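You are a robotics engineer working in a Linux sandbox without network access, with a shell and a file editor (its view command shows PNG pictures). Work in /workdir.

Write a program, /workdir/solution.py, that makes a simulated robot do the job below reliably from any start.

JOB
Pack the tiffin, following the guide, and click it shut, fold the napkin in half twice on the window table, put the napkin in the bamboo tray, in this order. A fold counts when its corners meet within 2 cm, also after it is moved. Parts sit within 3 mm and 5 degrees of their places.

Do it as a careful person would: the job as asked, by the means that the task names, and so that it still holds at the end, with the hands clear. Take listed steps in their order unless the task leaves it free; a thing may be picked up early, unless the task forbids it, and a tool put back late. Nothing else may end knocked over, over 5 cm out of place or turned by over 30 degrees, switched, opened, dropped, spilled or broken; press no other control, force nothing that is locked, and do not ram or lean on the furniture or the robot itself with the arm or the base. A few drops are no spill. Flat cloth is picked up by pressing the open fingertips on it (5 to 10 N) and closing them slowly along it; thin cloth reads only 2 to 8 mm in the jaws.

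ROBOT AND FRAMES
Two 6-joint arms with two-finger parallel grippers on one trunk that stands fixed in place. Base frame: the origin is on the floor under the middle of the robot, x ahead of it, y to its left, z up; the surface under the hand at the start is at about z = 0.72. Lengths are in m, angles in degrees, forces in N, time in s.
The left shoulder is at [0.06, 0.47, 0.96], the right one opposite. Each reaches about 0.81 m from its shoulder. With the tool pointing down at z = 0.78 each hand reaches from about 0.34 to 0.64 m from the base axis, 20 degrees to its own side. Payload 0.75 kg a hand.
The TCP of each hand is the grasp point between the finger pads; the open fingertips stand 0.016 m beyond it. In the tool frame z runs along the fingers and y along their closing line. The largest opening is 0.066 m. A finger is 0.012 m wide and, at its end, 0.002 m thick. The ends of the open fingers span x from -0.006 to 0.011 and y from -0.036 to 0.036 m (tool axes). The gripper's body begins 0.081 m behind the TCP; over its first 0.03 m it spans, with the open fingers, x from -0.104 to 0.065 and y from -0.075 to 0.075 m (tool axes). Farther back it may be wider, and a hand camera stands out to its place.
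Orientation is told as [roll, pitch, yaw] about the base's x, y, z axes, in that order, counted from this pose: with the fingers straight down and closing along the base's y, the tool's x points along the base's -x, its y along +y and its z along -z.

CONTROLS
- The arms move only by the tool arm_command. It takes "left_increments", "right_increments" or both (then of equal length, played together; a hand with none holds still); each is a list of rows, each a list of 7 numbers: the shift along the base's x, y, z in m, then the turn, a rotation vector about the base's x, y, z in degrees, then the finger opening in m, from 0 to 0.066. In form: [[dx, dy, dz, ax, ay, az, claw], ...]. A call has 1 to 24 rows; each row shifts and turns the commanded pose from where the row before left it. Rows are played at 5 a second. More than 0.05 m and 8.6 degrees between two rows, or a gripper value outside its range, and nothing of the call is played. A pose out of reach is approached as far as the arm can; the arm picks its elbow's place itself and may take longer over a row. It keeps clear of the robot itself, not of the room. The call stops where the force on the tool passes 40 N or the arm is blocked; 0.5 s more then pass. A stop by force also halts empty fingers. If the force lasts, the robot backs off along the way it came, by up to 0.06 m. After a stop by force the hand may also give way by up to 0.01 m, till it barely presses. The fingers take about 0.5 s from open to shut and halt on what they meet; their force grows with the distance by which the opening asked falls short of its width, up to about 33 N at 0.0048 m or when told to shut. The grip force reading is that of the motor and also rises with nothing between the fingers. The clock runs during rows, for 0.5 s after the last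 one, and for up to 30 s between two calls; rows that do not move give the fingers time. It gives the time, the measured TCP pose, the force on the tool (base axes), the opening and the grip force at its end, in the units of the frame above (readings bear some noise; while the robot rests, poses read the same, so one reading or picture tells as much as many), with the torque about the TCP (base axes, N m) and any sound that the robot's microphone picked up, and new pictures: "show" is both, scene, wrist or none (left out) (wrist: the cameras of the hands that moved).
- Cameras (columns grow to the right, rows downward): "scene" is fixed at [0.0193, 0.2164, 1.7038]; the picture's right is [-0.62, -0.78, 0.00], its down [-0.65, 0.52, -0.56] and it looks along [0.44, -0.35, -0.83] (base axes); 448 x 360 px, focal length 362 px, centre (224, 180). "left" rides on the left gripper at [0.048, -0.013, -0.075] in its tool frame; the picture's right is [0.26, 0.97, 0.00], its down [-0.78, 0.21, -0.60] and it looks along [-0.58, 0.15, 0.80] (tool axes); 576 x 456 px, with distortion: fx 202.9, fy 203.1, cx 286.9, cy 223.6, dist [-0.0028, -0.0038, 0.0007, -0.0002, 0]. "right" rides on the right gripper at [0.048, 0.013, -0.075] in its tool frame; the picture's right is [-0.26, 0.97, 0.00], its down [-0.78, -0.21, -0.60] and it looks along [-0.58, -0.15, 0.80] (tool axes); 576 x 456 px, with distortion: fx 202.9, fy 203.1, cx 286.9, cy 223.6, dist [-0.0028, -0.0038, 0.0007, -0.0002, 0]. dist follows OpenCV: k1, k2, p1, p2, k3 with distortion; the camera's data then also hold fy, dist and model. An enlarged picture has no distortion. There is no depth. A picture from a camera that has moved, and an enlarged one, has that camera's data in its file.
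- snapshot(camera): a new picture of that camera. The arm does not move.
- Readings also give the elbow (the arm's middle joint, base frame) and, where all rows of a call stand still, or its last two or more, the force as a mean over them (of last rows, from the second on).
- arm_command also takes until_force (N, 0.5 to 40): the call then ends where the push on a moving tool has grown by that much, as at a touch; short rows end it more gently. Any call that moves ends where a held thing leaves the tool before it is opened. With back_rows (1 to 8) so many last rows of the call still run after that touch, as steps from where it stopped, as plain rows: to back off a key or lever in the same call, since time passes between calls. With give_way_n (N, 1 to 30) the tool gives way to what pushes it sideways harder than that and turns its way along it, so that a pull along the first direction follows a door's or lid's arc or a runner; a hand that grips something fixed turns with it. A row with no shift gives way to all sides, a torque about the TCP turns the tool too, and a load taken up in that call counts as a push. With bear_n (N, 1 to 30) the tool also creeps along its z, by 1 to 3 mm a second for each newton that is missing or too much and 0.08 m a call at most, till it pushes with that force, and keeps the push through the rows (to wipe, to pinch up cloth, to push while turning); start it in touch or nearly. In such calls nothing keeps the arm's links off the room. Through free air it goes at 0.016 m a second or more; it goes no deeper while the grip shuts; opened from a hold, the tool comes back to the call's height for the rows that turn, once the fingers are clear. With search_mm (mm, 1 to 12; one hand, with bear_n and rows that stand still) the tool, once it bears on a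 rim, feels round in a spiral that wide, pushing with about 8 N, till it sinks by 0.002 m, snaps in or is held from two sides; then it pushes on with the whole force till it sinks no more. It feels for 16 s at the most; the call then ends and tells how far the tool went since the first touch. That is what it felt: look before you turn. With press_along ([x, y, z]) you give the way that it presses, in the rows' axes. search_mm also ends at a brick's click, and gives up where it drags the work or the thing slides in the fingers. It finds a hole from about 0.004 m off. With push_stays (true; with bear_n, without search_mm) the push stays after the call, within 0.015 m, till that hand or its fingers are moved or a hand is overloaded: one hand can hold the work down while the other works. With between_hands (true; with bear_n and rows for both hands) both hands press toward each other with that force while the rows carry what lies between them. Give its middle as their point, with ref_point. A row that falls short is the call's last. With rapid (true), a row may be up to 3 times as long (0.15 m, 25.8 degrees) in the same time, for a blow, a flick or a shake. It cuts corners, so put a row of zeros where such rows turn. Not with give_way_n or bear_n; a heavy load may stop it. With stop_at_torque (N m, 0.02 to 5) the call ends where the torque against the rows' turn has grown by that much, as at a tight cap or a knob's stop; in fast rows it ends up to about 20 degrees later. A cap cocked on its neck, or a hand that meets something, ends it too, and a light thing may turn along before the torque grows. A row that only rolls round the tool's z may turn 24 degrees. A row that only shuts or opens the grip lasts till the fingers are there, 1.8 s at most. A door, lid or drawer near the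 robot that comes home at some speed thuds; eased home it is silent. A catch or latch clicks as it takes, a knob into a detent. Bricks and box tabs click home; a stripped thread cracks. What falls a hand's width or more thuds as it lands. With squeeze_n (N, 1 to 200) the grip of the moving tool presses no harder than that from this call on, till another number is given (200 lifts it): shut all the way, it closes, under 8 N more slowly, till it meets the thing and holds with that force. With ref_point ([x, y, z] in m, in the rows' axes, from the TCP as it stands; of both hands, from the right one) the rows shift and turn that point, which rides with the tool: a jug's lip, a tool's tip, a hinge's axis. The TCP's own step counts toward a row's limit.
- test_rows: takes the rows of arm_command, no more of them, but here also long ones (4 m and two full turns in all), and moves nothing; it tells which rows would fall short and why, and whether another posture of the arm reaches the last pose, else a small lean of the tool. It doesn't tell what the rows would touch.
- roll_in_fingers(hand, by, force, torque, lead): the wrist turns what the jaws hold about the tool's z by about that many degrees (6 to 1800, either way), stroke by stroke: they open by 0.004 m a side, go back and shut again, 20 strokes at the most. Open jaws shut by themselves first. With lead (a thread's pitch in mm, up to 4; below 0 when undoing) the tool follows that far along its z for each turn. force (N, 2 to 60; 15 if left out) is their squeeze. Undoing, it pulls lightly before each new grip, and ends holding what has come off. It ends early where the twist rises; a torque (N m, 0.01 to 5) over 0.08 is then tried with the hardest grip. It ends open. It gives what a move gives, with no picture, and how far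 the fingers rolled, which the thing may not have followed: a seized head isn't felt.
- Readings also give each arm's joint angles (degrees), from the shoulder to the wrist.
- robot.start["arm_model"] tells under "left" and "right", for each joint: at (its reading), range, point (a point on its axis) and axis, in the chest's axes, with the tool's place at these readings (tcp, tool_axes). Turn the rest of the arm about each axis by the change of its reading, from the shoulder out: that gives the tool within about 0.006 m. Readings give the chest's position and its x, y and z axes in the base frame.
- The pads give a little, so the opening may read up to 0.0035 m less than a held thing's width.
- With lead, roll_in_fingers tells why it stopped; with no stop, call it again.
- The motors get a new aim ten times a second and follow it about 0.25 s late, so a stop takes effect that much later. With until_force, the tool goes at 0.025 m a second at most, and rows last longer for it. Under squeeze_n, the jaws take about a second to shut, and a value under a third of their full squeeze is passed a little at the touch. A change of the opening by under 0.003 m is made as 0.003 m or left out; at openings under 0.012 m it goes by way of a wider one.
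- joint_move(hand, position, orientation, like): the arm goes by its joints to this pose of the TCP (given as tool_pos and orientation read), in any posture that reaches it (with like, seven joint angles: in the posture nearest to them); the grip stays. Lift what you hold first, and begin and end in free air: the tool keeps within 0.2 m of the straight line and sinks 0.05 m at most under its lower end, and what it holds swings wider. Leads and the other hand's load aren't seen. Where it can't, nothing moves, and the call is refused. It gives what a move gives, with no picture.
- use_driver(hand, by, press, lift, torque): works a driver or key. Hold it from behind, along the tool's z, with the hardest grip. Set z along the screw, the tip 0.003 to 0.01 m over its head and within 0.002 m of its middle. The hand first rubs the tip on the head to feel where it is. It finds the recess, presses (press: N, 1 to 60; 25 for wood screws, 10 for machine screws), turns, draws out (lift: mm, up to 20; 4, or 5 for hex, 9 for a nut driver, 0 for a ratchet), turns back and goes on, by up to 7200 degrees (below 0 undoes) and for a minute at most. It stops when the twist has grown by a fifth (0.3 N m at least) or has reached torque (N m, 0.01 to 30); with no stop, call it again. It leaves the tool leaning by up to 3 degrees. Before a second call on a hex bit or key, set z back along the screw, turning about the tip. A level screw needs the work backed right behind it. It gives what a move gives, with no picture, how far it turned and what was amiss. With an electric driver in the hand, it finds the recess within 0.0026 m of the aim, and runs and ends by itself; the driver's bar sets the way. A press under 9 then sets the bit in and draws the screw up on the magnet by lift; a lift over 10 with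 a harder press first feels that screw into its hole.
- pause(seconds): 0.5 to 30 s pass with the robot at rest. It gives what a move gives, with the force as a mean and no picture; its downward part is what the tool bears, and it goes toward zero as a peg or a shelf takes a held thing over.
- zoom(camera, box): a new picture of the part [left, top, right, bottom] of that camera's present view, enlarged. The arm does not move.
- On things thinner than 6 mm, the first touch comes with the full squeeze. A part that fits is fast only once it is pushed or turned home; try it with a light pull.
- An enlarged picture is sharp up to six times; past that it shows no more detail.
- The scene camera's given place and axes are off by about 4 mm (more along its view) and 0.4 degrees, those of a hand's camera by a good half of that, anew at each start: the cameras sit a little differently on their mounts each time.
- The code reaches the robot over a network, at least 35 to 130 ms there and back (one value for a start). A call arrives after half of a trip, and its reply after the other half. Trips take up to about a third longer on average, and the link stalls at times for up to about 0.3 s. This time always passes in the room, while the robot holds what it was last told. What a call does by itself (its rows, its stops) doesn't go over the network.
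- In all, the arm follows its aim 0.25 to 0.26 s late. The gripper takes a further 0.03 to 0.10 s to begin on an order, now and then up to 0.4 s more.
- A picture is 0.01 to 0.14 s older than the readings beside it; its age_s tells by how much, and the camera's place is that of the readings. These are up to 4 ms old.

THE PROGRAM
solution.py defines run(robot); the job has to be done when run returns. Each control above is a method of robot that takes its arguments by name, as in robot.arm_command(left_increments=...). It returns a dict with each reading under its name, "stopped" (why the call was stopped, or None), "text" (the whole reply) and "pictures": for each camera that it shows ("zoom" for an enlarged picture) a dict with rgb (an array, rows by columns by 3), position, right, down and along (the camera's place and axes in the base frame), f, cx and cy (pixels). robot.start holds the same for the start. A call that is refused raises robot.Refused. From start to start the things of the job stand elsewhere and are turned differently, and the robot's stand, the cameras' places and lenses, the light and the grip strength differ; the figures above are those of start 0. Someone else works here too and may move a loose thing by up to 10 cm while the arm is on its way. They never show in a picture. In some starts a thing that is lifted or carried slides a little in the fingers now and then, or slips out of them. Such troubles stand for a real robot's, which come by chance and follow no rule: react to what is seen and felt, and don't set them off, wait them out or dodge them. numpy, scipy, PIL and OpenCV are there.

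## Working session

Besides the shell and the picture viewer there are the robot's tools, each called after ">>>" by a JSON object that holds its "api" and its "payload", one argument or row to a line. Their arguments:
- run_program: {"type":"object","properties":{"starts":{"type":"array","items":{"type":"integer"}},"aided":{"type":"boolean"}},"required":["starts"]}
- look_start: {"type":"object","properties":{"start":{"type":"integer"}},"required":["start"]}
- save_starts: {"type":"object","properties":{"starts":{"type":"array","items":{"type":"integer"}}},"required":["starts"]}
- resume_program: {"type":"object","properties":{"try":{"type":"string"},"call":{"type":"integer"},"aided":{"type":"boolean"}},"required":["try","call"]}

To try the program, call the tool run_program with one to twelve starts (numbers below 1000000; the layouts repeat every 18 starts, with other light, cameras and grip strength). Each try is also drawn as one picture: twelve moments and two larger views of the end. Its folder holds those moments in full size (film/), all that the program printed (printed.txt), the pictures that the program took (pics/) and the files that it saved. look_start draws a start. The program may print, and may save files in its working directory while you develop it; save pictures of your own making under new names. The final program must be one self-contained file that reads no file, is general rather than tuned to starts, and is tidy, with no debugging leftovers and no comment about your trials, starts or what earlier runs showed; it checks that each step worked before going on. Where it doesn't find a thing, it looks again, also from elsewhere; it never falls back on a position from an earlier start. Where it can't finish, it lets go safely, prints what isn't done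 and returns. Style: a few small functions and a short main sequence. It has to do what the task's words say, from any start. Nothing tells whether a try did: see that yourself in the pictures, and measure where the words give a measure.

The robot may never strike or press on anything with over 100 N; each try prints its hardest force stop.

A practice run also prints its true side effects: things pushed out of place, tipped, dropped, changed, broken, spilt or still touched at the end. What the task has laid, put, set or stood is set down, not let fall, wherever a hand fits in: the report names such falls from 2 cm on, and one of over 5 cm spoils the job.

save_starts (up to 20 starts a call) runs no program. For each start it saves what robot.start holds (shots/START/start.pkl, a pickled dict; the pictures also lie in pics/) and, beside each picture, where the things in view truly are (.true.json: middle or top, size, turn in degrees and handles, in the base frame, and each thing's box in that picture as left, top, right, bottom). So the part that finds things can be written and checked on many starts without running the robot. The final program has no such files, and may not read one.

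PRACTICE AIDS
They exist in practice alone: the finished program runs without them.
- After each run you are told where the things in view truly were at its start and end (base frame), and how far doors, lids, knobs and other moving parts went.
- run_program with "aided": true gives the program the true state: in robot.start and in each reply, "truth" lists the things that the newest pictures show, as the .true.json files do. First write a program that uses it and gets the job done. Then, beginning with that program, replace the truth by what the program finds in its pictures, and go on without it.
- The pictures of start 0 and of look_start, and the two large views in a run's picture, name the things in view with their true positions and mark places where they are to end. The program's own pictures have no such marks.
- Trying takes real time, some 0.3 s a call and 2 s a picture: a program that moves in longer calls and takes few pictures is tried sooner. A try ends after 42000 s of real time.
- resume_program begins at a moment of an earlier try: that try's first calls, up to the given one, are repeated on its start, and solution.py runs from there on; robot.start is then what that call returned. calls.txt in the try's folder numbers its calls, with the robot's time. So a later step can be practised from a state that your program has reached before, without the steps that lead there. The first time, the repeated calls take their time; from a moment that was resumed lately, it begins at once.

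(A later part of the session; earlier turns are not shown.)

```bash
cd /workdir; cat src/70_napkin.py; cat t_naph.py t16.py; cat t20.py
```

```text
# ---------------------------------------------------------------- the napkin

NAPKIN = 0.26
PINCH, RIDGE, INSET, SLACK = 0.04, 0.018, 0.03, 0.002
PRESS = dict(bear_n=9, press_along=[0, 0, -1])


class Cloth:
    """Where some views show the napkin, on a plan round a point."""

    def __init__(self, views, centre, half=0.16, z=TABLE_Z + 0.002):
        self.plan = Plan(centre[:2], half, 0.001)
        votes = sum(self.vote(view, z) for view in views)
        mask = cv2.morphologyEx(np.uint8(votes > 0), cv2.MORPH_OPEN, disc(2))
        self.mask = cv2.morphologyEx(mask, cv2.MORPH_CLOSE, disc(4)) > 0
        self.points = self.plan.xy[self.mask]
        rim = self.mask & (cv2.dilate(np.uint8((votes < 0) & ~self.mask), disc(1)) > 0)
        slope = np.stack(np.gradient(cv2.GaussianBlur(np.float32(self.mask), (0, 0), 3)), -1)
        self.rim, self.outward = self.plan.xy[rim], -unit(slope[rim] + 1e-9)

    def vote(self, view, z):
        """Above 0 for cloth (red checks, and what is not as yellow as wood beside them), below 0 for none."""
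        rgb, seen = self.plan.lay(view, view.rgb, z)
        red, green, blue = np.moveaxis(rgb, 2, 0)
        total = rgb.sum(2) + 20
        seen = (seen > 0.5) & (total > 0.3 * np.percentile(total, 95))
        yellow = (green - blue) / total
        checks = cv2.erode(np.uint8(seen & ((red - 2 * green + blue) / total > 0.1)), disc(2))
        if checks.sum() < 50:
            return -1.0 * seen
        near = cv2.dilate(checks, disc(26)) > 0
        pale = np.median(yellow[seen & (cv2.morphologyEx(checks, cv2.MORPH_CLOSE, disc(14)) > 0)])
        wood = np.float32(seen & (yellow > pale + 0.025))
        around = cv2.blur(yellow * wood, (61, 61)) / (cv2.blur(wood, (61, 61)) + 1e-6)
        cloth = near & (yellow < pale + np.maximum(0.025, 0.5 * (around - pale)))
        return seen * np.where(cloth | (checks > 0), 1.0, -0.9)

    def corner(self, guess, u, v, within=0.05):
        """The corner near a guess whose edges run inward along u and v; or None."""
        axes = np.array([u[:2], v[:2]])
        local = (self.points - guess[:2]) @ axes.T
        local = local[np.abs(local).max(1) < within]
        if len(local) < 300:
            return None
        rim, spot = (self.rim - guess[:2]) @ axes.T, local[local.sum(1).argmin()]
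        for reach in (0.03, 0.012):
            for k in (0, 1):
                along = rim[:, 1 - k] - spot[1 - k]
                on = (self.outward @ axes[k] < -0.8) & (np.abs(rim[:, k] - spot[k]) < reach) & (along > -0.01) & (along < 0.04)
                if on.sum() < 8:
                    return None
                nearest = np.argsort(along[on])[:22]
                spot[k] = np.median(rim[on, k][nearest])
        return at(guess[:2] + spot @ axes, TABLE_Z)

    def edge(self, point, inward, within=0.03):
        """Where the outermost layer begins, on a finger's way inward through a point."""
        offset = self.points - point[:2]
        along, across = offset @ inward[:2], offset @ np.cross(UP, inward)[:2]
        along = along[(np.abs(across) < 0.008) & (np.abs(along) < within)]
        return point + inward * np.percentile(along, 1) if len(along) > 50 else point

    def box(self):
        """The middle, the two sides and the turn (within 45 degrees) of the rectangle round it."""
        middle, sides, degrees = cv2.minAreaRect(np.float32(self.points))
        quarters = round(degrees / 90)
        return at(middle, TABLE_Z), np.array(sides[::-1] if quarters % 2 else sides), np.radians(degrees - 90 * quarters)


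def survey(arm, guess):
    """The napkin's middle, its two sides and its turn, from two views of one hand."""
    arm.opening = OPEN
    for _ in range(3):
        views, side = [], np.sign(arm.shoulder[1])
        for yaw in (0.0, -side * np.pi / 2):
            spot = arm.shoulder + limited(at(guess - 0.03 * heading(yaw) - arm.shoulder, 0), 0.56)
            arm.move(*arm.reaching(at(spot, TABLE_Z + 0.22), hand_pose(yaw)))
            views.append(look(arm))
        box = Cloth(views, guess, 0.33).box()
        DEBUG("survey", box)
        if gap(box[0], guess) < 0.08:
            break
        guess = box[0]
    return box


def slide_napkin(arm, middle, shift):
    """Press the open fingertips on the napkin and draw it along the table."""
    arm.opening = OPEN
    pos, rot = arm.reaching(middle + 0.08 * unit(shift) + 0.012 * UP, hand_pose(wrap(bearing(shift), np.pi)))
    arm.move(pos + 0.06 * UP, rot)
    arm.move(pos, rot, within=0.004)
    count = int(np.linalg.norm(shift) / 0.008) + 1
    play({arm: [[0] * 6 + [OPEN]] * 8 + [[*shift / count, 0, 0, 0, OPEN]] * count}, bear_n=6, press_along=[0, 0, -1])
    DEBUG("slid")
    settle({arm: (arm.pos + 0.08 * UP, arm.rot)}, 0.01)


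def levelling(arm):
    """The row that turns a hand about its fingertips till both stand equally high."""
    line = arm.rot[:, 1]
    spin = np.cross(line, at(line, 0))
    return [*np.cross(arm.rot @ TIP, spin), *np.degrees(spin), arm.opening]


def press_on(poses):
    """Set the open fingertips on the cloth at these poses, both pressing alike."""
    creep = {arm: 0.004 * unit(at(pos - arm.shoulder, 0)) for arm, (pos, _) in poses.items()}
    for height in (0.035, 0.014):
        settle({arm: (pos - creep[arm] + height * UP, rot) for arm, (pos, rot) in poses.items()}, height / 8)
    play({arm: [[*-creep[arm] / 9, 0, 0, 0, arm.opening]] * 9 for arm in poses}, **PRESS)
    play({arm: [levelling(arm)] + [[0] * 6 + [arm.opening]] * 2 for arm in poses}, **PRESS)
    DEBUG("pressed", poses)


def stroke(arms, widths):
    """Move the pressed fingertips through these openings."""
    play({arm: [[0] * 6 + [width] for width in widths] for arm in arms}, **PRESS)
    for arm in arms:
        arm.opening = widths[-1]


def pinch_layer(poses):
    """Pinch up a single layer."""
    press_on(poses)
    stroke(poses, [*np.linspace(0.036, 0.012, 7), 0, 0, 0])
    for _ in range(3):
        halted = [arm for arm in poses if arm.width > 0.004]
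        if halted:
            stroke(halted, (0.026, 0.026, 0, 0, 0))
    DEBUG("shut", poses)


def pinch_layers(arm, pose, rise=0.006):
    """Push several layers up into a ridge, ease off the table, and take the ridge by its faces."""
    press_on({arm: pose})
    level = arm.pos[2]
    stroke([arm], [*np.linspace(arm.opening, RIDGE, 11)[1:], RIDGE])
    play({arm: [[0, 0, 0.012, 0, 0, 0, RIDGE]]})
    for _ in range(16):
        if arm.pos[2] > level + rise - 0.0015:
            break
        play({arm: [[0, 0, 0.003, 0, 0, 0, RIDGE]]})
    DEBUG("closed", arm.pos[2] - level)
    arm.grip(0.0, 2)
    DEBUG("shut", [arm])


def carry(holds, ahead, places, step=0.02):
    """Take what the hands hold through places, each a point for its middle and a turn; give the last poses.

    holds gives each hand's fingertips and orientation for the middle at the origin and no turn. A hand
    that has to lean for its reach does so about the held crease, which lies across the bearing `ahead`.
    """
    ways = {arm: [] for arm in holds}
    for point, spin in places:
        for arm, (tip, rot) in holds.items():
            tip, toward = point + turn(spin * UP) @ tip, ahead + spin
            toward += np.pi * (heading(toward) @ (tip - arm.shoulder) < 0)
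            ways[arm].append(arm.reaching(tip, turn(spin * UP) @ rot, toward))
    sweep(ways, step)
    return {arm: way[-1] for arm, way in ways.items()}


def drape(holds, ahead, end, toward, run, length=0.108, loop=0.02):
    """Lift pinched cloth till it hangs, brush it along toward a bearing, lay it flat up to `end` and let go."""
    start, spin = at(np.mean([arm.tip for arm in holds], 0), TABLE_Z), wrap(toward - ahead)
    begin, high = end - run * heading(toward), (length + 0.035) * UP

    def along(*places):
        return [(end + way * heading(toward) + height * UP, spin) for way, height in places]

    settle(carry(holds, ahead, [(start + 0.03 * UP, 0)]), 0.003)
    DEBUG("lifted", holds)
    carry(holds, ahead, [(start + (begin - start) * k + high, spin * k) for k in (0, 0.25, 0.5, 0.75, 1, 1, 1)])
    DEBUG("hang", toward)
    slope = along((0.02 - run, length - 0.003), (-0.1, length - 0.022), (-0.03, 0.028), (0, 0.014))
    settle(carry(holds, ahead, slope, 0.012), 0.004)
    DEBUG("down", toward)
    for arm in holds:
        arm.opening = 0.02
    play({arm: [[0] * 6 + [w] for w in (0.012, 0.02)] for arm in holds})
    carry(holds, ahead, along((loop, 0.035), (loop + 0.005, 0.1)), 0.01)
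    DEBUG("left", toward)


def edge_middle(cloth, guess, inward, length=NAPKIN):
    """The middle of a whole side of the napkin, between its two corners."""
    along = np.cross(UP, inward)
    corners = [cloth.corner(guess + sign * along * length / 2, inward, -sign * along) for sign in (1, -1)]
    if any(corner is None for corner in corners):
        raise Trouble("a corner of the napkin is not in sight")
    return cloth.edge(np.mean(corners, 0), inward)


def first_fold(left, right, box, end):
    """Pinch both ends of the middle line, let the halves hang together, and draw them toward the robot."""
    (middle, sides, angle), inward = box, {left: box[2] - np.pi / 2, right: box[2] + np.pi / 2}
    rots = {arm: hand_pose(yaw, 0.21, yaw) for arm, yaw in inward.items()}
    spots = {arm: middle - heading(yaw) * sides[1] / 2 for arm, yaw in inward.items()}
    left.opening = right.opening = PINCH
    for height in (0.2, 0.11):
        settle({arm: arm.reaching(spots[arm] + height * UP, rots[arm], yaw) for arm, yaw in inward.items()}, height / 8)
    spots = {arm: edge_middle(Cloth([look(arm)], spots[arm], 0.2), spots[arm], heading(yaw)) + INSET * heading(yaw)
             for arm, yaw in inward.items()}
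    poses = {arm: arm.reaching(spots[arm], rots[arm], yaw) for arm, yaw in inward.items()}
    pinch_layer(poses)
    half = unit(at(left.tip - right.tip, 0)) * (gap(*spots.values()) - SLACK) / 2
    drape({left: (half, poses[left][1]), right: (-half, poses[right][1])}, bearing(half) + np.pi / 2, end, np.radians(188), 0.17)


def second_fold(arm, box, end):
    """Pinch the doubled napkin near the middle of its open side, let its ends hang together, and draw them out flat."""
    middle, sides, angle = box
    arm.opening, inward = WIDE, -heading(angle)
    guess = middle - inward * sides[0] / 2
    arm.move(*arm.reaching(guess + 0.01 * inward + 0.13 * UP, hand_pose(angle), angle))
    spot = edge_middle(Cloth([look(arm)], guess, 0.2), guess, inward) + DEPTH * inward
    DEBUG("aim", spot, box[0])
    pose = arm.reaching(spot, hand_pose(angle), angle)
    pinch_layers(arm, pose)
    drape({arm: (np.zeros(3), pose[1])}, angle + np.pi / 2, end, np.pi / 2, 0.15, loop=0.025)
def napkin_hooks(d):
    L,R=d.L,d.R; d.n=0; m=lambda v:(np.array(v)*1e3).round().astype(int).tolist(); d.stage=1
    def pic(tag,p=P(.39,-.05,.76),h=.2):
        r=d.scene(p,h); cv2.imwrite('z_%02d_%s.png'%(d.n,tag),r['pictures']['zoom']['rgb'][...,::-1]); d.n+=1
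    def dbg(tag,*a):
        if DRY or tag in('survey','slid'): return
        if tag=='aim':
            c=np.array([mine(d,k) for k in corners(d)]); e=unit(c[0]+c[3]-c[1]-c[2]); print('   aim',[m((p-c.mean(0))@e) for p in a],m((a[0]-c.mean(0))@np.cross(UP,e)),end=' '); return
        if tag=='closed': print('up %.1f'%(a[0]*1e3),end=' '); return
        if tag=='pressed':
            d.closed=[]
            for A in a[0]: d.look(A,tag)
            return
        if tag=='shut':
            for A in a[0]: d.look(A,tag)
            c=np.array([mine(d,k) for k in corners(d)]); o=[]
            for A in a[0]:
                y=unit(at(A.rot[:,1],0)); k=np.argsort(np.linalg.norm(c-A.tip,axis=1))[:2 if d.stage==1 else 4]; o.append(m((c[np.sort(k)]-A.tip)@y))
            print(d.stage,'shut',o,end=' '); return
        if tag=='lifted':
            print('w',[A.width for A in a[0]],end=' ')
            for A in a[0]: d.look(A,tag)
            return
        pic(tag,at((L if d.stage==2 else R).tip,.75) if d.stage>1 else P(.39,0,.75),.16)
        c=corners(d); B=np.array([heading(a[0]),heading(a[0]+np.pi/2),UP]); k=[2] if tag=='hang' else [0,1]
        if tag=='down': return
        if d.stage==1: print(tag,m((B@(c[1]-c[2]))[k]),m((B@(c[0]-c[3]))[k]),end=' ')
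        else: print(tag,'R-L,out-in,twist',m((np.array([[-.5,.5,.5,-.5],[-.5,-.5,.5,.5],[.5,-.5,.5,-.5]])@c@B.T)[:,k]),end=' ')
        if tag=='left': print('MAX %d'%round(1e3*max(np.linalg.norm(p-q) for p in c for q in c if d.stage>1 or np.linalg.norm(p-q)<.1)),'t=%.0f'%max(R.reply['t'],L.reply['t'])); d.stage+=1
    globals().update(DEBUG=dbg,nap=lambda *a:None)
    if DRY:
        y=float(os.environ.get('YAW',0)); d.boxes=[(P(.4,.07,.72),P(.26,.26,0),y)]+[(P(.40,.035,.72),P(.13,.26,0),.15)]+[(P(.35,-.025,.72),P(.13,.13,0),0.)]
        class Fake:
            def __init__(s,*a): pass
            def box(s): return d.boxes.pop(0)
            def edge(s,p,i): return p
        globals().update(Cloth=Fake,edge_middle=lambda c,g,i:g)
def park(A): A.move(*A.reaching(P(.33,np.sign(A.shoulder[1])*.3,.95),hand_pose(np.sign(A.shoulder[1])*.5)))
def napkin_steps(d,steps):
    L,R=d.L,d.R; edge=d.board[0]-.22; napkin_hooks(d); d.stage=steps[0]; tray=mine(d,d.true('bamboo tray')[0]['centre'])
    if 1 in steps:
        box=survey(L,P(edge+.2,.1,TABLE_Z))
        for _ in range(3):
            if gap(box[0]+.1*heading(box[2]-np.pi/2),R.shoulder)<.6 and box[0][0]>.33: break
            mid=P(max(.39,edge+.16),.06,TABLE_Z); slide_napkin(L,box[0],mid-box[0]); box=survey(L,mid)
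        first_fold(L,R,box,P(.34,.025,TABLE_Z)); park(R)
    if 2 in steps:
        box=survey(L,P(.4,.03,TABLE_Z)); second_fold(L,box,P(.43,.12,TABLE_Z))
    if 3 in steps:
        box=survey(R,P(.35,-.02,TABLE_Z)); put_napkin(R,box,tray)
def run(robot):
    d=Dev(robot); L,R=d.L,d.R; hook(d); c=d.true('napkin')[0]['centre']
    globals().update(DEPTH=.024,WIDE=.062 if c[1]<.1 else .054); print('WIDE',WIDE)
    try:
        L.move(P(.3,.3,.95)); d.calib(); calibL(d); napkin_steps(d,(1,2))
    except Trouble as e: print('TROUBLE',e)
    finally: d.save()
def hold(A,w,n,**o): return play({A:[[0]*6+[x] for x in w]},bear_n=n,press_along=[0,0,-1],**o)
def touch(d,p,yaw,w,n):
    R=d.R; R.opening=w; pos,rot=R.reaching(p,hand_pose(yaw),yaw); creep=0.004*unit(at(pos-R.shoulder,0)); R.move(pos+.07*UP,rot)
    for h in(.035,.014): settle({R:(pos-creep+h*UP,rot)},h/6)
    play({R:[[*-creep/9,0,0,0,w]]*9},bear_n=n,press_along=[0,0,-1]); play({R:[levelling(R)]+[[0]*6+[w]]*2},bear_n=n,press_along=[0,0,-1]); return pos,rot
def frame(d):
    d.scene(P(.4,.03,.74),.2); c=np.array([mine(d,k) for k in corners(d)]); e=unit(c[0]+c[3]-c[1]-c[2]); return at(c.mean(0),.7215),e,np.cross(UP,e)
def gather(d,p,yaw,stages,up):
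    R=d.R
    for k,(w,w2) in enumerate(stages):
        if k: R.move(p0+.008*UP,rot,within=.003); R.grip(w); hold(R,[w]*6,9)
        else: pos,rot=touch(d,p,yaw,w,9); p0=R.pos
        hold(R,np.linspace(w,w2,9)[1:].tolist()+[w2],9); R.opening=w2
    R.move(p0+up*UP,rot,within=.0012); z=R.pos[2]-p0[2]; R.grip(0,2); print('z %.1f'%(z*1e3),end=' '); DEBUG('shut',[R]); return rot
def run(robot):
    k=int(open('/workdir/k.txt').read()); open('/workdir/k.txt','w').write(str(k+1))
    d=Dev(robot,'/workdir/data/s42_7.pkl'); L,R=d.L,d.R; napkin_hooks(d); d.stage=2; d.closed=[]
    R.move(*R.reaching(P(.4,0,.85),hand_pose(0))); tray=mine(d,d.true('bamboo tray')[0]['centre'])
    stages,up,loop,K=(([(.056,.022)],.006,.025,'across'),([(.066,.03)]*2,.01,.045,'edge'),([(.066,.024)],.008,.03,'deep'))[k%3]; print(stages,up,K)
    o,e,inn=frame(d); yaw=bearing(e)-np.pi/2; rot=gather(d,o+.06*inn-.002*e,yaw,stages,up)
    end=P(.365,-.05,TABLE_Z); drape({R:(np.zeros(3),rot)},yaw-np.pi/2,end,-np.pi/2,.15,.133-loop,loop)
    R.opening=OPEN; R.move(*R.reaching(end+.14*UP,hand_pose(0))); C=Cloth([d.look(R,'hover')],end+.03*Y); mid,sides,ang=C.box(); inw=heading(ang+np.pi/2); crease=C.edge(mid-inw*sides[1]/2,inw); print((sides*1e3).round(),round(np.degrees(ang)),end=' ')
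    w,off,yaw={'across':(.044,.022,ang+np.pi/2),'edge':(.036,.01,ang),'deep':(.062,.024,ang)}[K]
    rot=gather(d,crease+off*inw,yaw,[(w,.02)],.004); p=R.tip; goal=at(tray,TRAY_FLOOR)-(.055-off)*Y; rim=at(tray,.749)+.095*Y
    sweep({R:[R.reaching(t,rot) for t in(p+.02*UP,at(rim+.02*Y,.775),at(rim-.02*Y,.77),goal+.03*UP,goal+.012*UP)]},.01); DEBUG('down',-np.pi/2)
    hold(R,[0]*6+np.linspace(.01,w,6).tolist(),5); R.opening=w; R.move(R.pos+.1*UP); DEBUG('left',-np.pi/2)
    d.save()
```

```bash
cd /workdir; ls runs | tail -30; cat shots/3/pics/000_scene.true.json | head -c 5000
```

```text
042_start3
042_start5
042_start6
042_start7
043_start7
044_start7
045_start7
046_start10
046_start16
046_start17
046_start2
046_start3
046_start5
046_start6
046_start7
047_start7
048_start7
049_start7
050_start7
051_start7
052_start7
053_start7
054_start0
054_start21
054_start22
054_start24
054_start25
054_start26
054_start29
054_start34
{"time_s": 0.0, "things": [{"name": "yellow rice tin", "centre": [0.53, -0.465, 0.752], "size": [0.112, 0.112, 0.046], "yaw": -90.0, "tilt": 0, "foot_top_z": [0.729, 0.775], "box": [245, 200, 279, 234]}, {"name": "roti roll", "centre": [0.294, -0.465, 0.739], "size": [0.023, 0.066, 0.02], "yaw": 0.0, "tilt": 0, "foot_top_z": [0.729, 0.749], "box": [188, 223, 199, 244]}, {"name": "roti roll", "centre": [0.354, -0.465, 0.739], "size": [0.023, 0.066, 0.02], "yaw": 0.0, "tilt": 0, "foot_top_z": [0.729, 0.749], "box": [205, 220, 217, 240]}, {"name": "roti roll", "centre": [0.426, -0.442, 0.739], "size": [0.023, 0.066, 0.02], "yaw": 148.0, "tilt": 0, "foot_top_z": [0.729, 0.749], "box": [224, 210, 236, 229]}, {"name": "laddoo sweet", "centre": [0.501, -0.255, 0.747], "size": [0.037, 0.037, 0.035], "yaw": -90.0, "tilt": 0, "foot_top_z": [0.729, 0.764], "box":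 [232, 170, 241, 179]}, {"name": "laddoo sweet", "centre": [0.501, -0.33, 0.747], "size": [0.037, 0.037, 0.035], "yaw": -90.0, "tilt": 0, "foot_top_z": [0.729, 0.764], "box": [237, 184, 247, 194]}, {"name": "laddoo sweet", "centre": [0.593, -0.206, 0.747], "size": [0.037, 0.037, 0.035], "yaw": 36.0, "tilt": 0, "foot_top_z": [0.729, 0.764], "box": [251, 157, 260, 166]}, {"name": "laddoo sweet", "centre": [0.569, -0.33, 0.747], "size": [0.037, 0.037, 0.035], "yaw": -90.0, "tilt": 0, "foot_top_z": [0.729, 0.764], "box": [255, 181, 265, 191]}, {"name": "red tiffin tin", "centre": [0.335, -0.602, 0.752], "size": [0.112, 0.112, 0.046], "yaw": -90.0, "tilt": 0, "foot_top_z": [0.729, 0.775], "box": [195, 247, 233, 288]}, {"name": "green tiffin tin", "centre": [0.42, -0.728, 0.755], "size": [0.112, 0.112, 0.052], "yaw": -90.0, "tilt": 0, "foot_top_z": [0.729, 0.781], "box": [234, 279, 275, 326]}, {"name": "tiffin lid", "centre": [0.52, -0.615, 0.744], "size": [0.112, 0.112, 0.031], "yaw": -90.0, "tilt": 0, "foot_top_z": [0.729, 0.76], "box": [255, 244, 291, 278]}, {"name": "napkin", "centre": [0.433, 0.092, 0.72], "corners": [[0.55, -0.046, 0.721], [0.571, 0.213, 0.722], [0.309, 0.237, 0.721], [0.288, -0.022, 0.721]], "top_z": 0.722, "own_corners": [[0.309, 0.237, 0.721], [0.288, -0.022, 0.721], [0.55, -0.046, 0.721], [0.571, 0.213, 0.722]], "lies_open": 1.0, "box": [180, 105, 234, 146]}, {"name": "window table", "top": [0.605, -0.45, 0.72], "size": [1.49, 0.78], "yaw": -90.0}, {"name": "tray", "top": [0.367, -0.265, 0.733], "size": [0.182, 0.182], "yaw": -88.0}, {"name": "bamboo tray", "centre": [0.367, -0.265, 0.739], "size": [0.19, 0.19, 0.02], "yaw": -88.0, "tilt": 0, "foot_top_z": [0.729, 0.749], "box": [176, 160, 234, 210]}, {"name": "blue board", "centre": [0.435, -0.49, 0.724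], "size": [0.6, 0.33, 0.009], "yaw": -90.0, "tilt": 0, "foot_top_z": [0.72, 0.729], "box": [176, 162, 321, 343]}]}
```

View /workdir/start0/pics/000_scene.png

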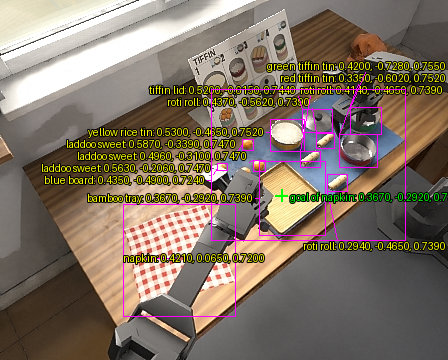

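```bash
cd /workdir; ls v | head -50; ls runs | head -40; cat t2.py | head -60; cat off.py; cat mont.py; cat dry.py
```

```text
a.png
b.png
scenes0.png
scenes1.png
002_start14
003_start0
004_start12
005_start12
006_start3
007_start2
008_start14
008_start22
008_start26
008_start27
008_start35
009_start3
010_start3
011_start0
012_start14
013_start14
014_start14
015_start14
016_start14
017_start0
018_start0
019_start0
020_start0
021_start0
022_start0
023_start0
024_start0
025_start0
025_start14
025_start2
025_start3
026_start0
027_start14
028_start14
028_start5
029_start10
029_start14
029_start3
029_start5
030_start10
def run(robot):
    d=Dev(robot,'/workdir/data/s9.pkl'); R=d.R
    try:
        rot=hand_pose(0); T=Thing('red tin',[.5338,-.4665,.816]); R.opening=0.0
        R.move(at(T.pos,0.80)+[.004,0,0],rot,within=.002); d.st('in')
        for i in range(6):
            R.move(R.pos-[0,0,.003],rot); d.st('dn')
        R.send([[0]*7]*10,bear_n=30); d.st('press'); d.look(); d.show('red tin'); d.show('yellow tin')
        R.move(at(T.pos,0.88),rot); d.st('up'); 
        for k,off in enumerate((0,0.027,-0.027)):
            o=min([o for o in d.true('roti') if o['centre'][2]<.75],key=lambda o:-o['centre'][0]); t=d.thing(o); yaw=wrap(bearing(t.rot[:,0]),np.pi); r2=hand_pose(yaw); R.opening=0.036
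            R.move(at(t.pos,0.87),r2); t.fit([d.look(tag='roti')],reach=.008); print(t.pos*1e3,t.support); r2=hand_pose(yaw+wrap(bearing(t.rot[:,0])-yaw,np.pi))
            g=t.pos+[0,0,TIP-0.005]-r2[:,0]*0.004
            R.move(g+[0,0,.02],r2,within=.002); R.move(g,r2,step=.01,within=.001); d.st('at'); d.look()
            R.grip(0.0,squeeze_n=8); d.st('shut'); d.look(); d.show('roti')
            R.move(at(g,0.87),r2); d.st('lift')
            r3=hand_pose(0,D(10)*np.sign(off),np.pi/2)
            goal=T.pos+[0,off,-0.046+0.003+0.010]; g=goal-r3[:,2]*(TIP-0.005)-r3[:,0]*0.004
            R.move(at(g,0.87),r3,within=.002); d.look(tag='held')
            R.move(g+[0,0,.008],r3,step=.015,within=.001); d.st('low'); d.look(tag='held'); d.show('roti')
            R.move(g,r3,within=.001); d.st('down'); d.look(tag='held'); d.show('roti')
            R.grip(R.width+0.006,rows=2); d.st('open'); d.look(); d.show('roti')
            R.move(at(g,0.89),r3,step=.015); d.look(); d.show('roti')
        R.opening=OPEN; R.move(at(T.pos,0.88),rot); d.look(tag='packed')
    finally: d.save()
import pickle, numpy as np, cv2
exec(open('lib.py').read()); exec(open('t_common.py').read())
from mont import mont
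class FakeRobot:
    def __init__(s,start): s.start=start
def load(f,start=0):
    st=pickle.load(open(f,'rb')); s0=pickle.load(open(f'shots/{start%18}/start.pkl','rb')); s0['arm_model']=st['model']
    d=Dev(FakeRobot(s0),f); d.views=[]
    for e in st['log']:
        A=d.R if e['side']=='right' else d.L; A.q=e['q']; A.width=e['width']; v=View(e['pic'],A); v.tag=e['tag']; v.truth=e['truth']; d.views.append(v)
    return d
def draw(v,pts,col=(0,255,0),im=None,r=2):
    im=np.uint8(np.clip(v.rgb,0,255)).copy() if im is None else im
    for p in v.project(np.array(pts,float).reshape(-1,3)):
        if abs(p).max()<2000: cv2.circle(im,tuple(np.int32(p*16)),r*16,col,1,cv2.LINE_AA,4)
    return im
def ortho(v,c,half,z=0.721,cell=0.0005,pts=()):
    P=Plan(c[:2],half,cell); im,seen=P.lay(v,v.rgb,z); im=np.uint8(np.clip(im,0,255)).copy()
    for p in pts:
        u=(np.array(p[:2])-P.xy[0,0])/cell; cv2.drawMarker(im,(int(round(u[1])),int(round(u[0]))),(0,255,0),cv2.MARKER_CROSS,9,1)
    return im[::-1,::-1].copy()
def showcloth(v,c,half=.16,pts=()):
    C=Cloth([v],c,half); im=ortho(v,c,half,z=.722,cell=.001)[::-1,::-1].copy()
    im[~C.mask]//=2
    for p in C.rim: u=np.int32(np.round((p-C.plan.xy[0,0])/.001)); im[u[0],u[1]]=(0,255,255)
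    for p in pts:
        if p is not None: u=(p[:2]-C.plan.xy[0,0])/.001; cv2.circle(im,(int(round(u[1])),int(round(u[0]))),3,(0,0,255),-1)
    return im[::-1,::-1].copy()
import sys,glob
from PIL import Image, ImageDraw
def mont(fs,out='v/a.png',cols=3,w=448):
    ims=[Image.open(f).convert('RGB') if isinstance(f,str) else Image.fromarray(f) for f in fs]
    h=max(int(im.size[1]*w/im.size[0]) for im in ims)
    cols=min(cols,len(ims))
    W=Image.new('RGB',(w*cols,h*((len(ims)+cols-1)//cols)))
    for i,im in enumerate(ims):
        im=im.resize((w,int(im.size[1]*w/im.size[0])),Image.LANCZOS)
        if isinstance(fs[i],str): ImageDraw.Draw(im).text((3,3),fs[i].split('/')[-1],fill=(255,255,0))
        W.paste(im,((i%cols)*w,(i//cols)*h))
    W.save(out)
if __name__=='__main__':
    cols=int(sys.argv[1]); w=int(sys.argv[2])
    mont(sys.argv[3:],cols=cols,w=w)
"""kinematic dry run: python3 dry.py start [state.pkl]  (runs solution.py against a perfect arm, blank pictures)"""
import sys,pickle,copy,numpy as np,runpy,os,json
from scipy.spatial.transform import Rotation as Rot
G=runpy.run_path('solution.py'); Arm=G['Arm']
class Robot:
    Refused=Exception
    def __init__(s,start,state=None):
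        s.start=pickle.load(open(f'/workdir/shots/{start%18}/start.pkl','rb')); s.t=0; s.calls=0
        s.start['truth']=json.load(open(f'/workdir/shots/{start%18}/pics/000_scene.true.json'))['things']
        if state:
            st=pickle.load(open(state,'rb')); s.start['arm_model']=st['model']; s.start.pop('truth')
        s.A={k:Arm(s,k) for k in('left','right')}
        if state:
            for e in st['log']: s.A[e['side']].q=e['q']
        s.cmd={k:a.forward(a.q)[:2] for k,a in s.A.items()}; s.w={k:.066 for k in s.A}; s.start.update(s.reply())
    def reply(s):
        r=dict(stopped=None,text='',t=s.t,pictures=dict(s.start['pictures']))
        for k,a in s.A.items():
            p,R,_=a.forward(a.q); q=np.zeros(7); q[a.JOINTS]=np.degrees(a.q)
            r.update({k+'_tool_pos':p,k+'_orientation':Rot.from_matrix(R@G['DOWN_POSE']).as_euler('xyz',degrees=True),k+'_joint angles':q,k+'_width':max(s.w[k],.002),k+'_ft_force':[0,0,0],k+'_ft_torque':[0,0,0],k+'_grip_force':0})
        return r
    def arm_command(s,**o):
        s.calls+=1; n=0
        for k,a in s.A.items():
            rows=o.get(k+'_increments',[]); assert len(rows)<=24; n=max(n,len(rows))
            for row in rows:
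                assert np.linalg.norm(row[:3])<=.05 and np.linalg.norm(row[3:6])<=8.6 and 0<=row[6]<=.066,row
                p,R=s.cmd[k]; s.cmd[k]=(p+row[:3],Rot.from_rotvec(row[3:6],degrees=True).as_matrix()@R); s.w[k]=row[6]
                q=a.inverse(*s.cmd[k],a.q)
                if q is not None: a.q=a.q+np.sign(q-a.q)*np.maximum(np.abs(q-a.q)-a.FRICTION,0)
        s.t+=n*.2+.6; return s.reply()
    def snapshot(s,camera): return s.reply()
    def zoom(s,camera,box): return s.reply()
r=Robot(int(sys.argv[1]),sys.argv[2] if len(sys.argv)>2 else None); os.makedirs('/tmp/dry',exist_ok=True); os.chdir('/tmp/dry')
G['run'](r); print('dry ok',r.t,r.calls)
```

```bash
cd /workdir; cut -c1-260 runs/010_start3/printed.txt | grep -v "^dn" | head -50; ls runs/010_start3/pics | tr '\n' ' '
```

```text
in pos [ 538.2 -465.8  801. ] tilt [-0.2  0.1] F [-8.2  0.7  1.3] w 0.0 gf 25.5 None []
press pos [ 553.7 -462.2  790.4] tilt [3.1 0.3] F [-15.7  -1.1  35.6] w 0.0 gf 25.7 None ['heard: snap']
   truth red tin [([0.547, -0.465, 0.792], -85.0, 0)]
   truth yellow tin [([0.547, -0.465, 0.752], -88.0, 0)]
up pos [ 527.9 -465.8  853.2] tilt [-1.6  0.1] F [ 1.6 -0.5 -5.2] w 0.0 gf 25.3 None []
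[ 429.92 -442.69  739.83] 1.0
at pos [ 431.6 -439.4  750.8] tilt [0.2 0. ] F [-7.2 -0.9  2.9] w 0.0359 gf 0.1 None []
shut pos [ 432.5 -440.4  750.7] tilt [ 0.1 -0.1] F [-3.3 -0.2  2.4] w 0.0192 gf 5.5 None []
   truth roti [([0.294, -0.465, 0.739], 0.0, 0), ([0.354, -0.465, 0.739], 0.0, 0), ([0.427, -0.444, 0.739], 148.0, 0)]
lift pos [ 430.3 -438.   869.5] tilt [ 0.  -0.1] F [ 0.7  0.2 -5.7] w 0.0192 gf 5.4 None []
low pos [ 537.4 -466.5  800.9] tilt [-0.1 -0.1] F [ 3.  -0.9 -3.9] w 0.0192 gf 6.0 None []
   truth roti [([0.294, -0.465, 0.739], 0.0, 0), ([0.354, -0.465, 0.739], 0.0, 0), ([0.53, -0.466, 0.789], 90.0, 0)]
down pos [ 537.3 -466.6  794.4] tilt [-0.   0.1] F [-12.1  -0.3   6. ] w 0.0192 gf 5.1 None []
   truth roti [([0.294, -0.465, 0.739], 0.0, 0), ([0.354, -0.465, 0.739], 0.0, 0), ([0.529, -0.466, 0.783], 90.0, 0)]
open pos [ 537.2 -467.3  792.5] tilt [-0.1 -0.2] F [-4.4  0.   2.3] w 0.0252 gf 0.0 None []
   truth roti [([0.294, -0.465, 0.739], 0.0, 0), ([0.354, -0.465, 0.739], 0.0, 0), ([0.529, -0.466, 0.783], 90.0, 0)]
   truth roti [([0.294, -0.465, 0.739], 0.0, 0), ([0.354, -0.465, 0.739], 0.0, 0), ([0.529, -0.466, 0.783], 90.0, 0)]
[ 358.22 -466.28  739.72] 0.8833333333333333
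at pos [ 358.8 -470.6  750.4] tilt [-0.3 -0.1] F [-5.6  0.   4.1] w 0.0363 gf 0.0 None []
shut pos [ 360.  -470.2  750. ] tilt [ 0.  -0.1] F [-1.7  0.8  1.9] w 0.0192 gf 5.4 None []
   truth roti [([0.294, -0.465, 0.739], 0.0, 0), ([0.356, -0.465, 0.739], 0.0, 0), ([0.529, -0.466, 0.783], 90.0, 0)]
lift pos [ 358.9 -470.8  869.6] tilt [0.2 0.1] F [-0.2  0.7 -6.1] w 0.0192 gf 5.8 None []
low pos [ 538.3 -442.4  802.6] tilt [0.2 9.8] F [ 1.2 -1.4  5.4] w 0.0192 gf 5.3 None []
   truth roti [([0.294, -0.465, 0.739], 0.0, 0), ([0.53, -0.441, 0.794], 90.0, 23), ([0.529, -0.466, 0.783], 90.0, 0)]
down pos [ 535.8 -440.8  792.5] tilt [-0.5  9.8] F [ 3.  -0.3 -2.5] w 0.0192 gf 6.5 None []
   truth roti [([0.294, -0.465, 0.739], 0.0, 0), ([0.528, -0.44, 0.787], 90.0, 13), ([0.524, -0.47, 0.783], 84.0, 0)]
open pos [ 536.  -440.5  793. ] tilt [-0.4 10. ] F [ 4.   0.5 -1.7] w 0.0252 gf 0.0 None []
   truth roti [([0.294, -0.465, 0.739], 0.0, 0), ([0.53, -0.439, 0.783], 91.0, 0), ([0.524, -0.472, 0.783], 84.0, 0)]
   truth roti [([0.294, -0.465, 0.739], 0.0, 0), ([0.53, -0.439, 0.783], 92.0, 0), ([0.523, -0.473, 0.783], 85.0, 0)]
[ 297.96 -465.96  739.65] 0.9666666666666667
at pos [ 298.2 -470.1  750.9] tilt [ 0.5 -0. ] F [-2.8  0.3  4. ] w 0.0363 gf 0.0 None []
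shut pos [ 299.9 -470.6  749.7] tilt [0.5 0.2] F [-2.9  0.5  2.1] w 0.0192 gf 5.5 None []
   truth roti [([0.296, -0.465, 0.739], 0.0, 0), ([0.53, -0.439, 0.783], 92.0, 0), ([0.523, -0.473, 0.783], 85.0, 0)]
lift pos [ 298.7 -468.5  872.8] tilt [ 0.5 -0.1] F [ 0.5 -0.7 -5.3] w 0.0192 gf 5.0 None []
low pos [ 536.5 -489.9  800.6] tilt [-0.3 -9.8] F [-8.6  0.3  1.9] w 0.0192 gf 5.8 None []
   truth roti [([0.528, -0.491, 0.792], 91.0, 19), ([0.528, -0.439, 0.783], 93.0, 0), ([0.521, -0.465, 0.783], 92.0, 0)]
down pos [ 536.9 -491.8  793.1] tilt [-0.3 -9.9] F [-0.1  1.1 -2.9] w 0.0192 gf 5.5 None []
   truth roti [([0.528, -0.492, 0.785], 90.0, 10), ([0.526, -0.439, 0.783], 96.0, 0), ([0.519, -0.463, 0.784], 96.0, 42)]
open pos [ 537.  -492.8  793.6] tilt [-0.3 -9.9] F [ 1.3  1.7 -2. ] w 0.0252 gf 0.1 None []
   truth roti [([0.529, -0.494, 0.783], 88.0, 0), ([0.529, -0.437, 0.783], 99.0, 0), ([0.519, -0.461, 0.784], 98.0, 42)]
   truth roti [([0.53, -0.494, 0.783], 87.0, 0), ([0.529, -0.437, 0.783], 99.0, 0), ([0.519, -0.461, 0.784], 98.0, 42)]
065_zoom.json 065_zoom.png 077_right.json 077_right.png 081_right.json 081_right.png 086_right.json 086_right.png 088_right.json 088_right.png 096_right.json 096_right.png 105_right.json 105_right.png 111_right.json 111_right.png 113_right.json 113_right.png 115_right.json 115_right.png 118_right.json 118_right.png 123_right.json 123_right.png 126_right.json 126_right.png 132_right.json 132_right.png 141_right.json 141_right.png 150_right.json 150_right.png 152_right.json 152_right.png 154_right.json 154_right.png 157_right.json 157_right.png 161_right.json 161_right.png 163_right.json 163_right.png 172_right.json 172_right.png 181_right.json 181_right.png 190_right.json 190_right.png 192_right.json 192_right.png 194_right.json 194_right.png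 196_right.json 196_right.png 
```

```bash
cd /workdir; python3 -c "
import pickle,numpy as np
from mont import mont
s,log,T=pickle.load(open('data/c14.pkl','rb'))
print([e['tag'] for e in log])
ims=[e['pic']['rgb'] for e in log if e['tag'].startswith(('survey','hover'))][:12]
mont(ims,cols=4,w=480)
"
```

```text
['survey', 'survey', 'survey', 'survey', 'survey', 'survey', 'tips', 'tips', 'narrow', 'hover laddoo sweet', 'close laddoo sweet', 'hover roti roll', 'close roti roll', 'hover red tiffin tin', 'close red tiffin tin', 'hover green tiffin tin', 'close green tiffin tin', 'hover tiffin lid', 'close tiffin lid', 'hover yellow rice tin', 'close yellow rice tin', 'left', 'left', 'left', 'tips', 'scene']
```

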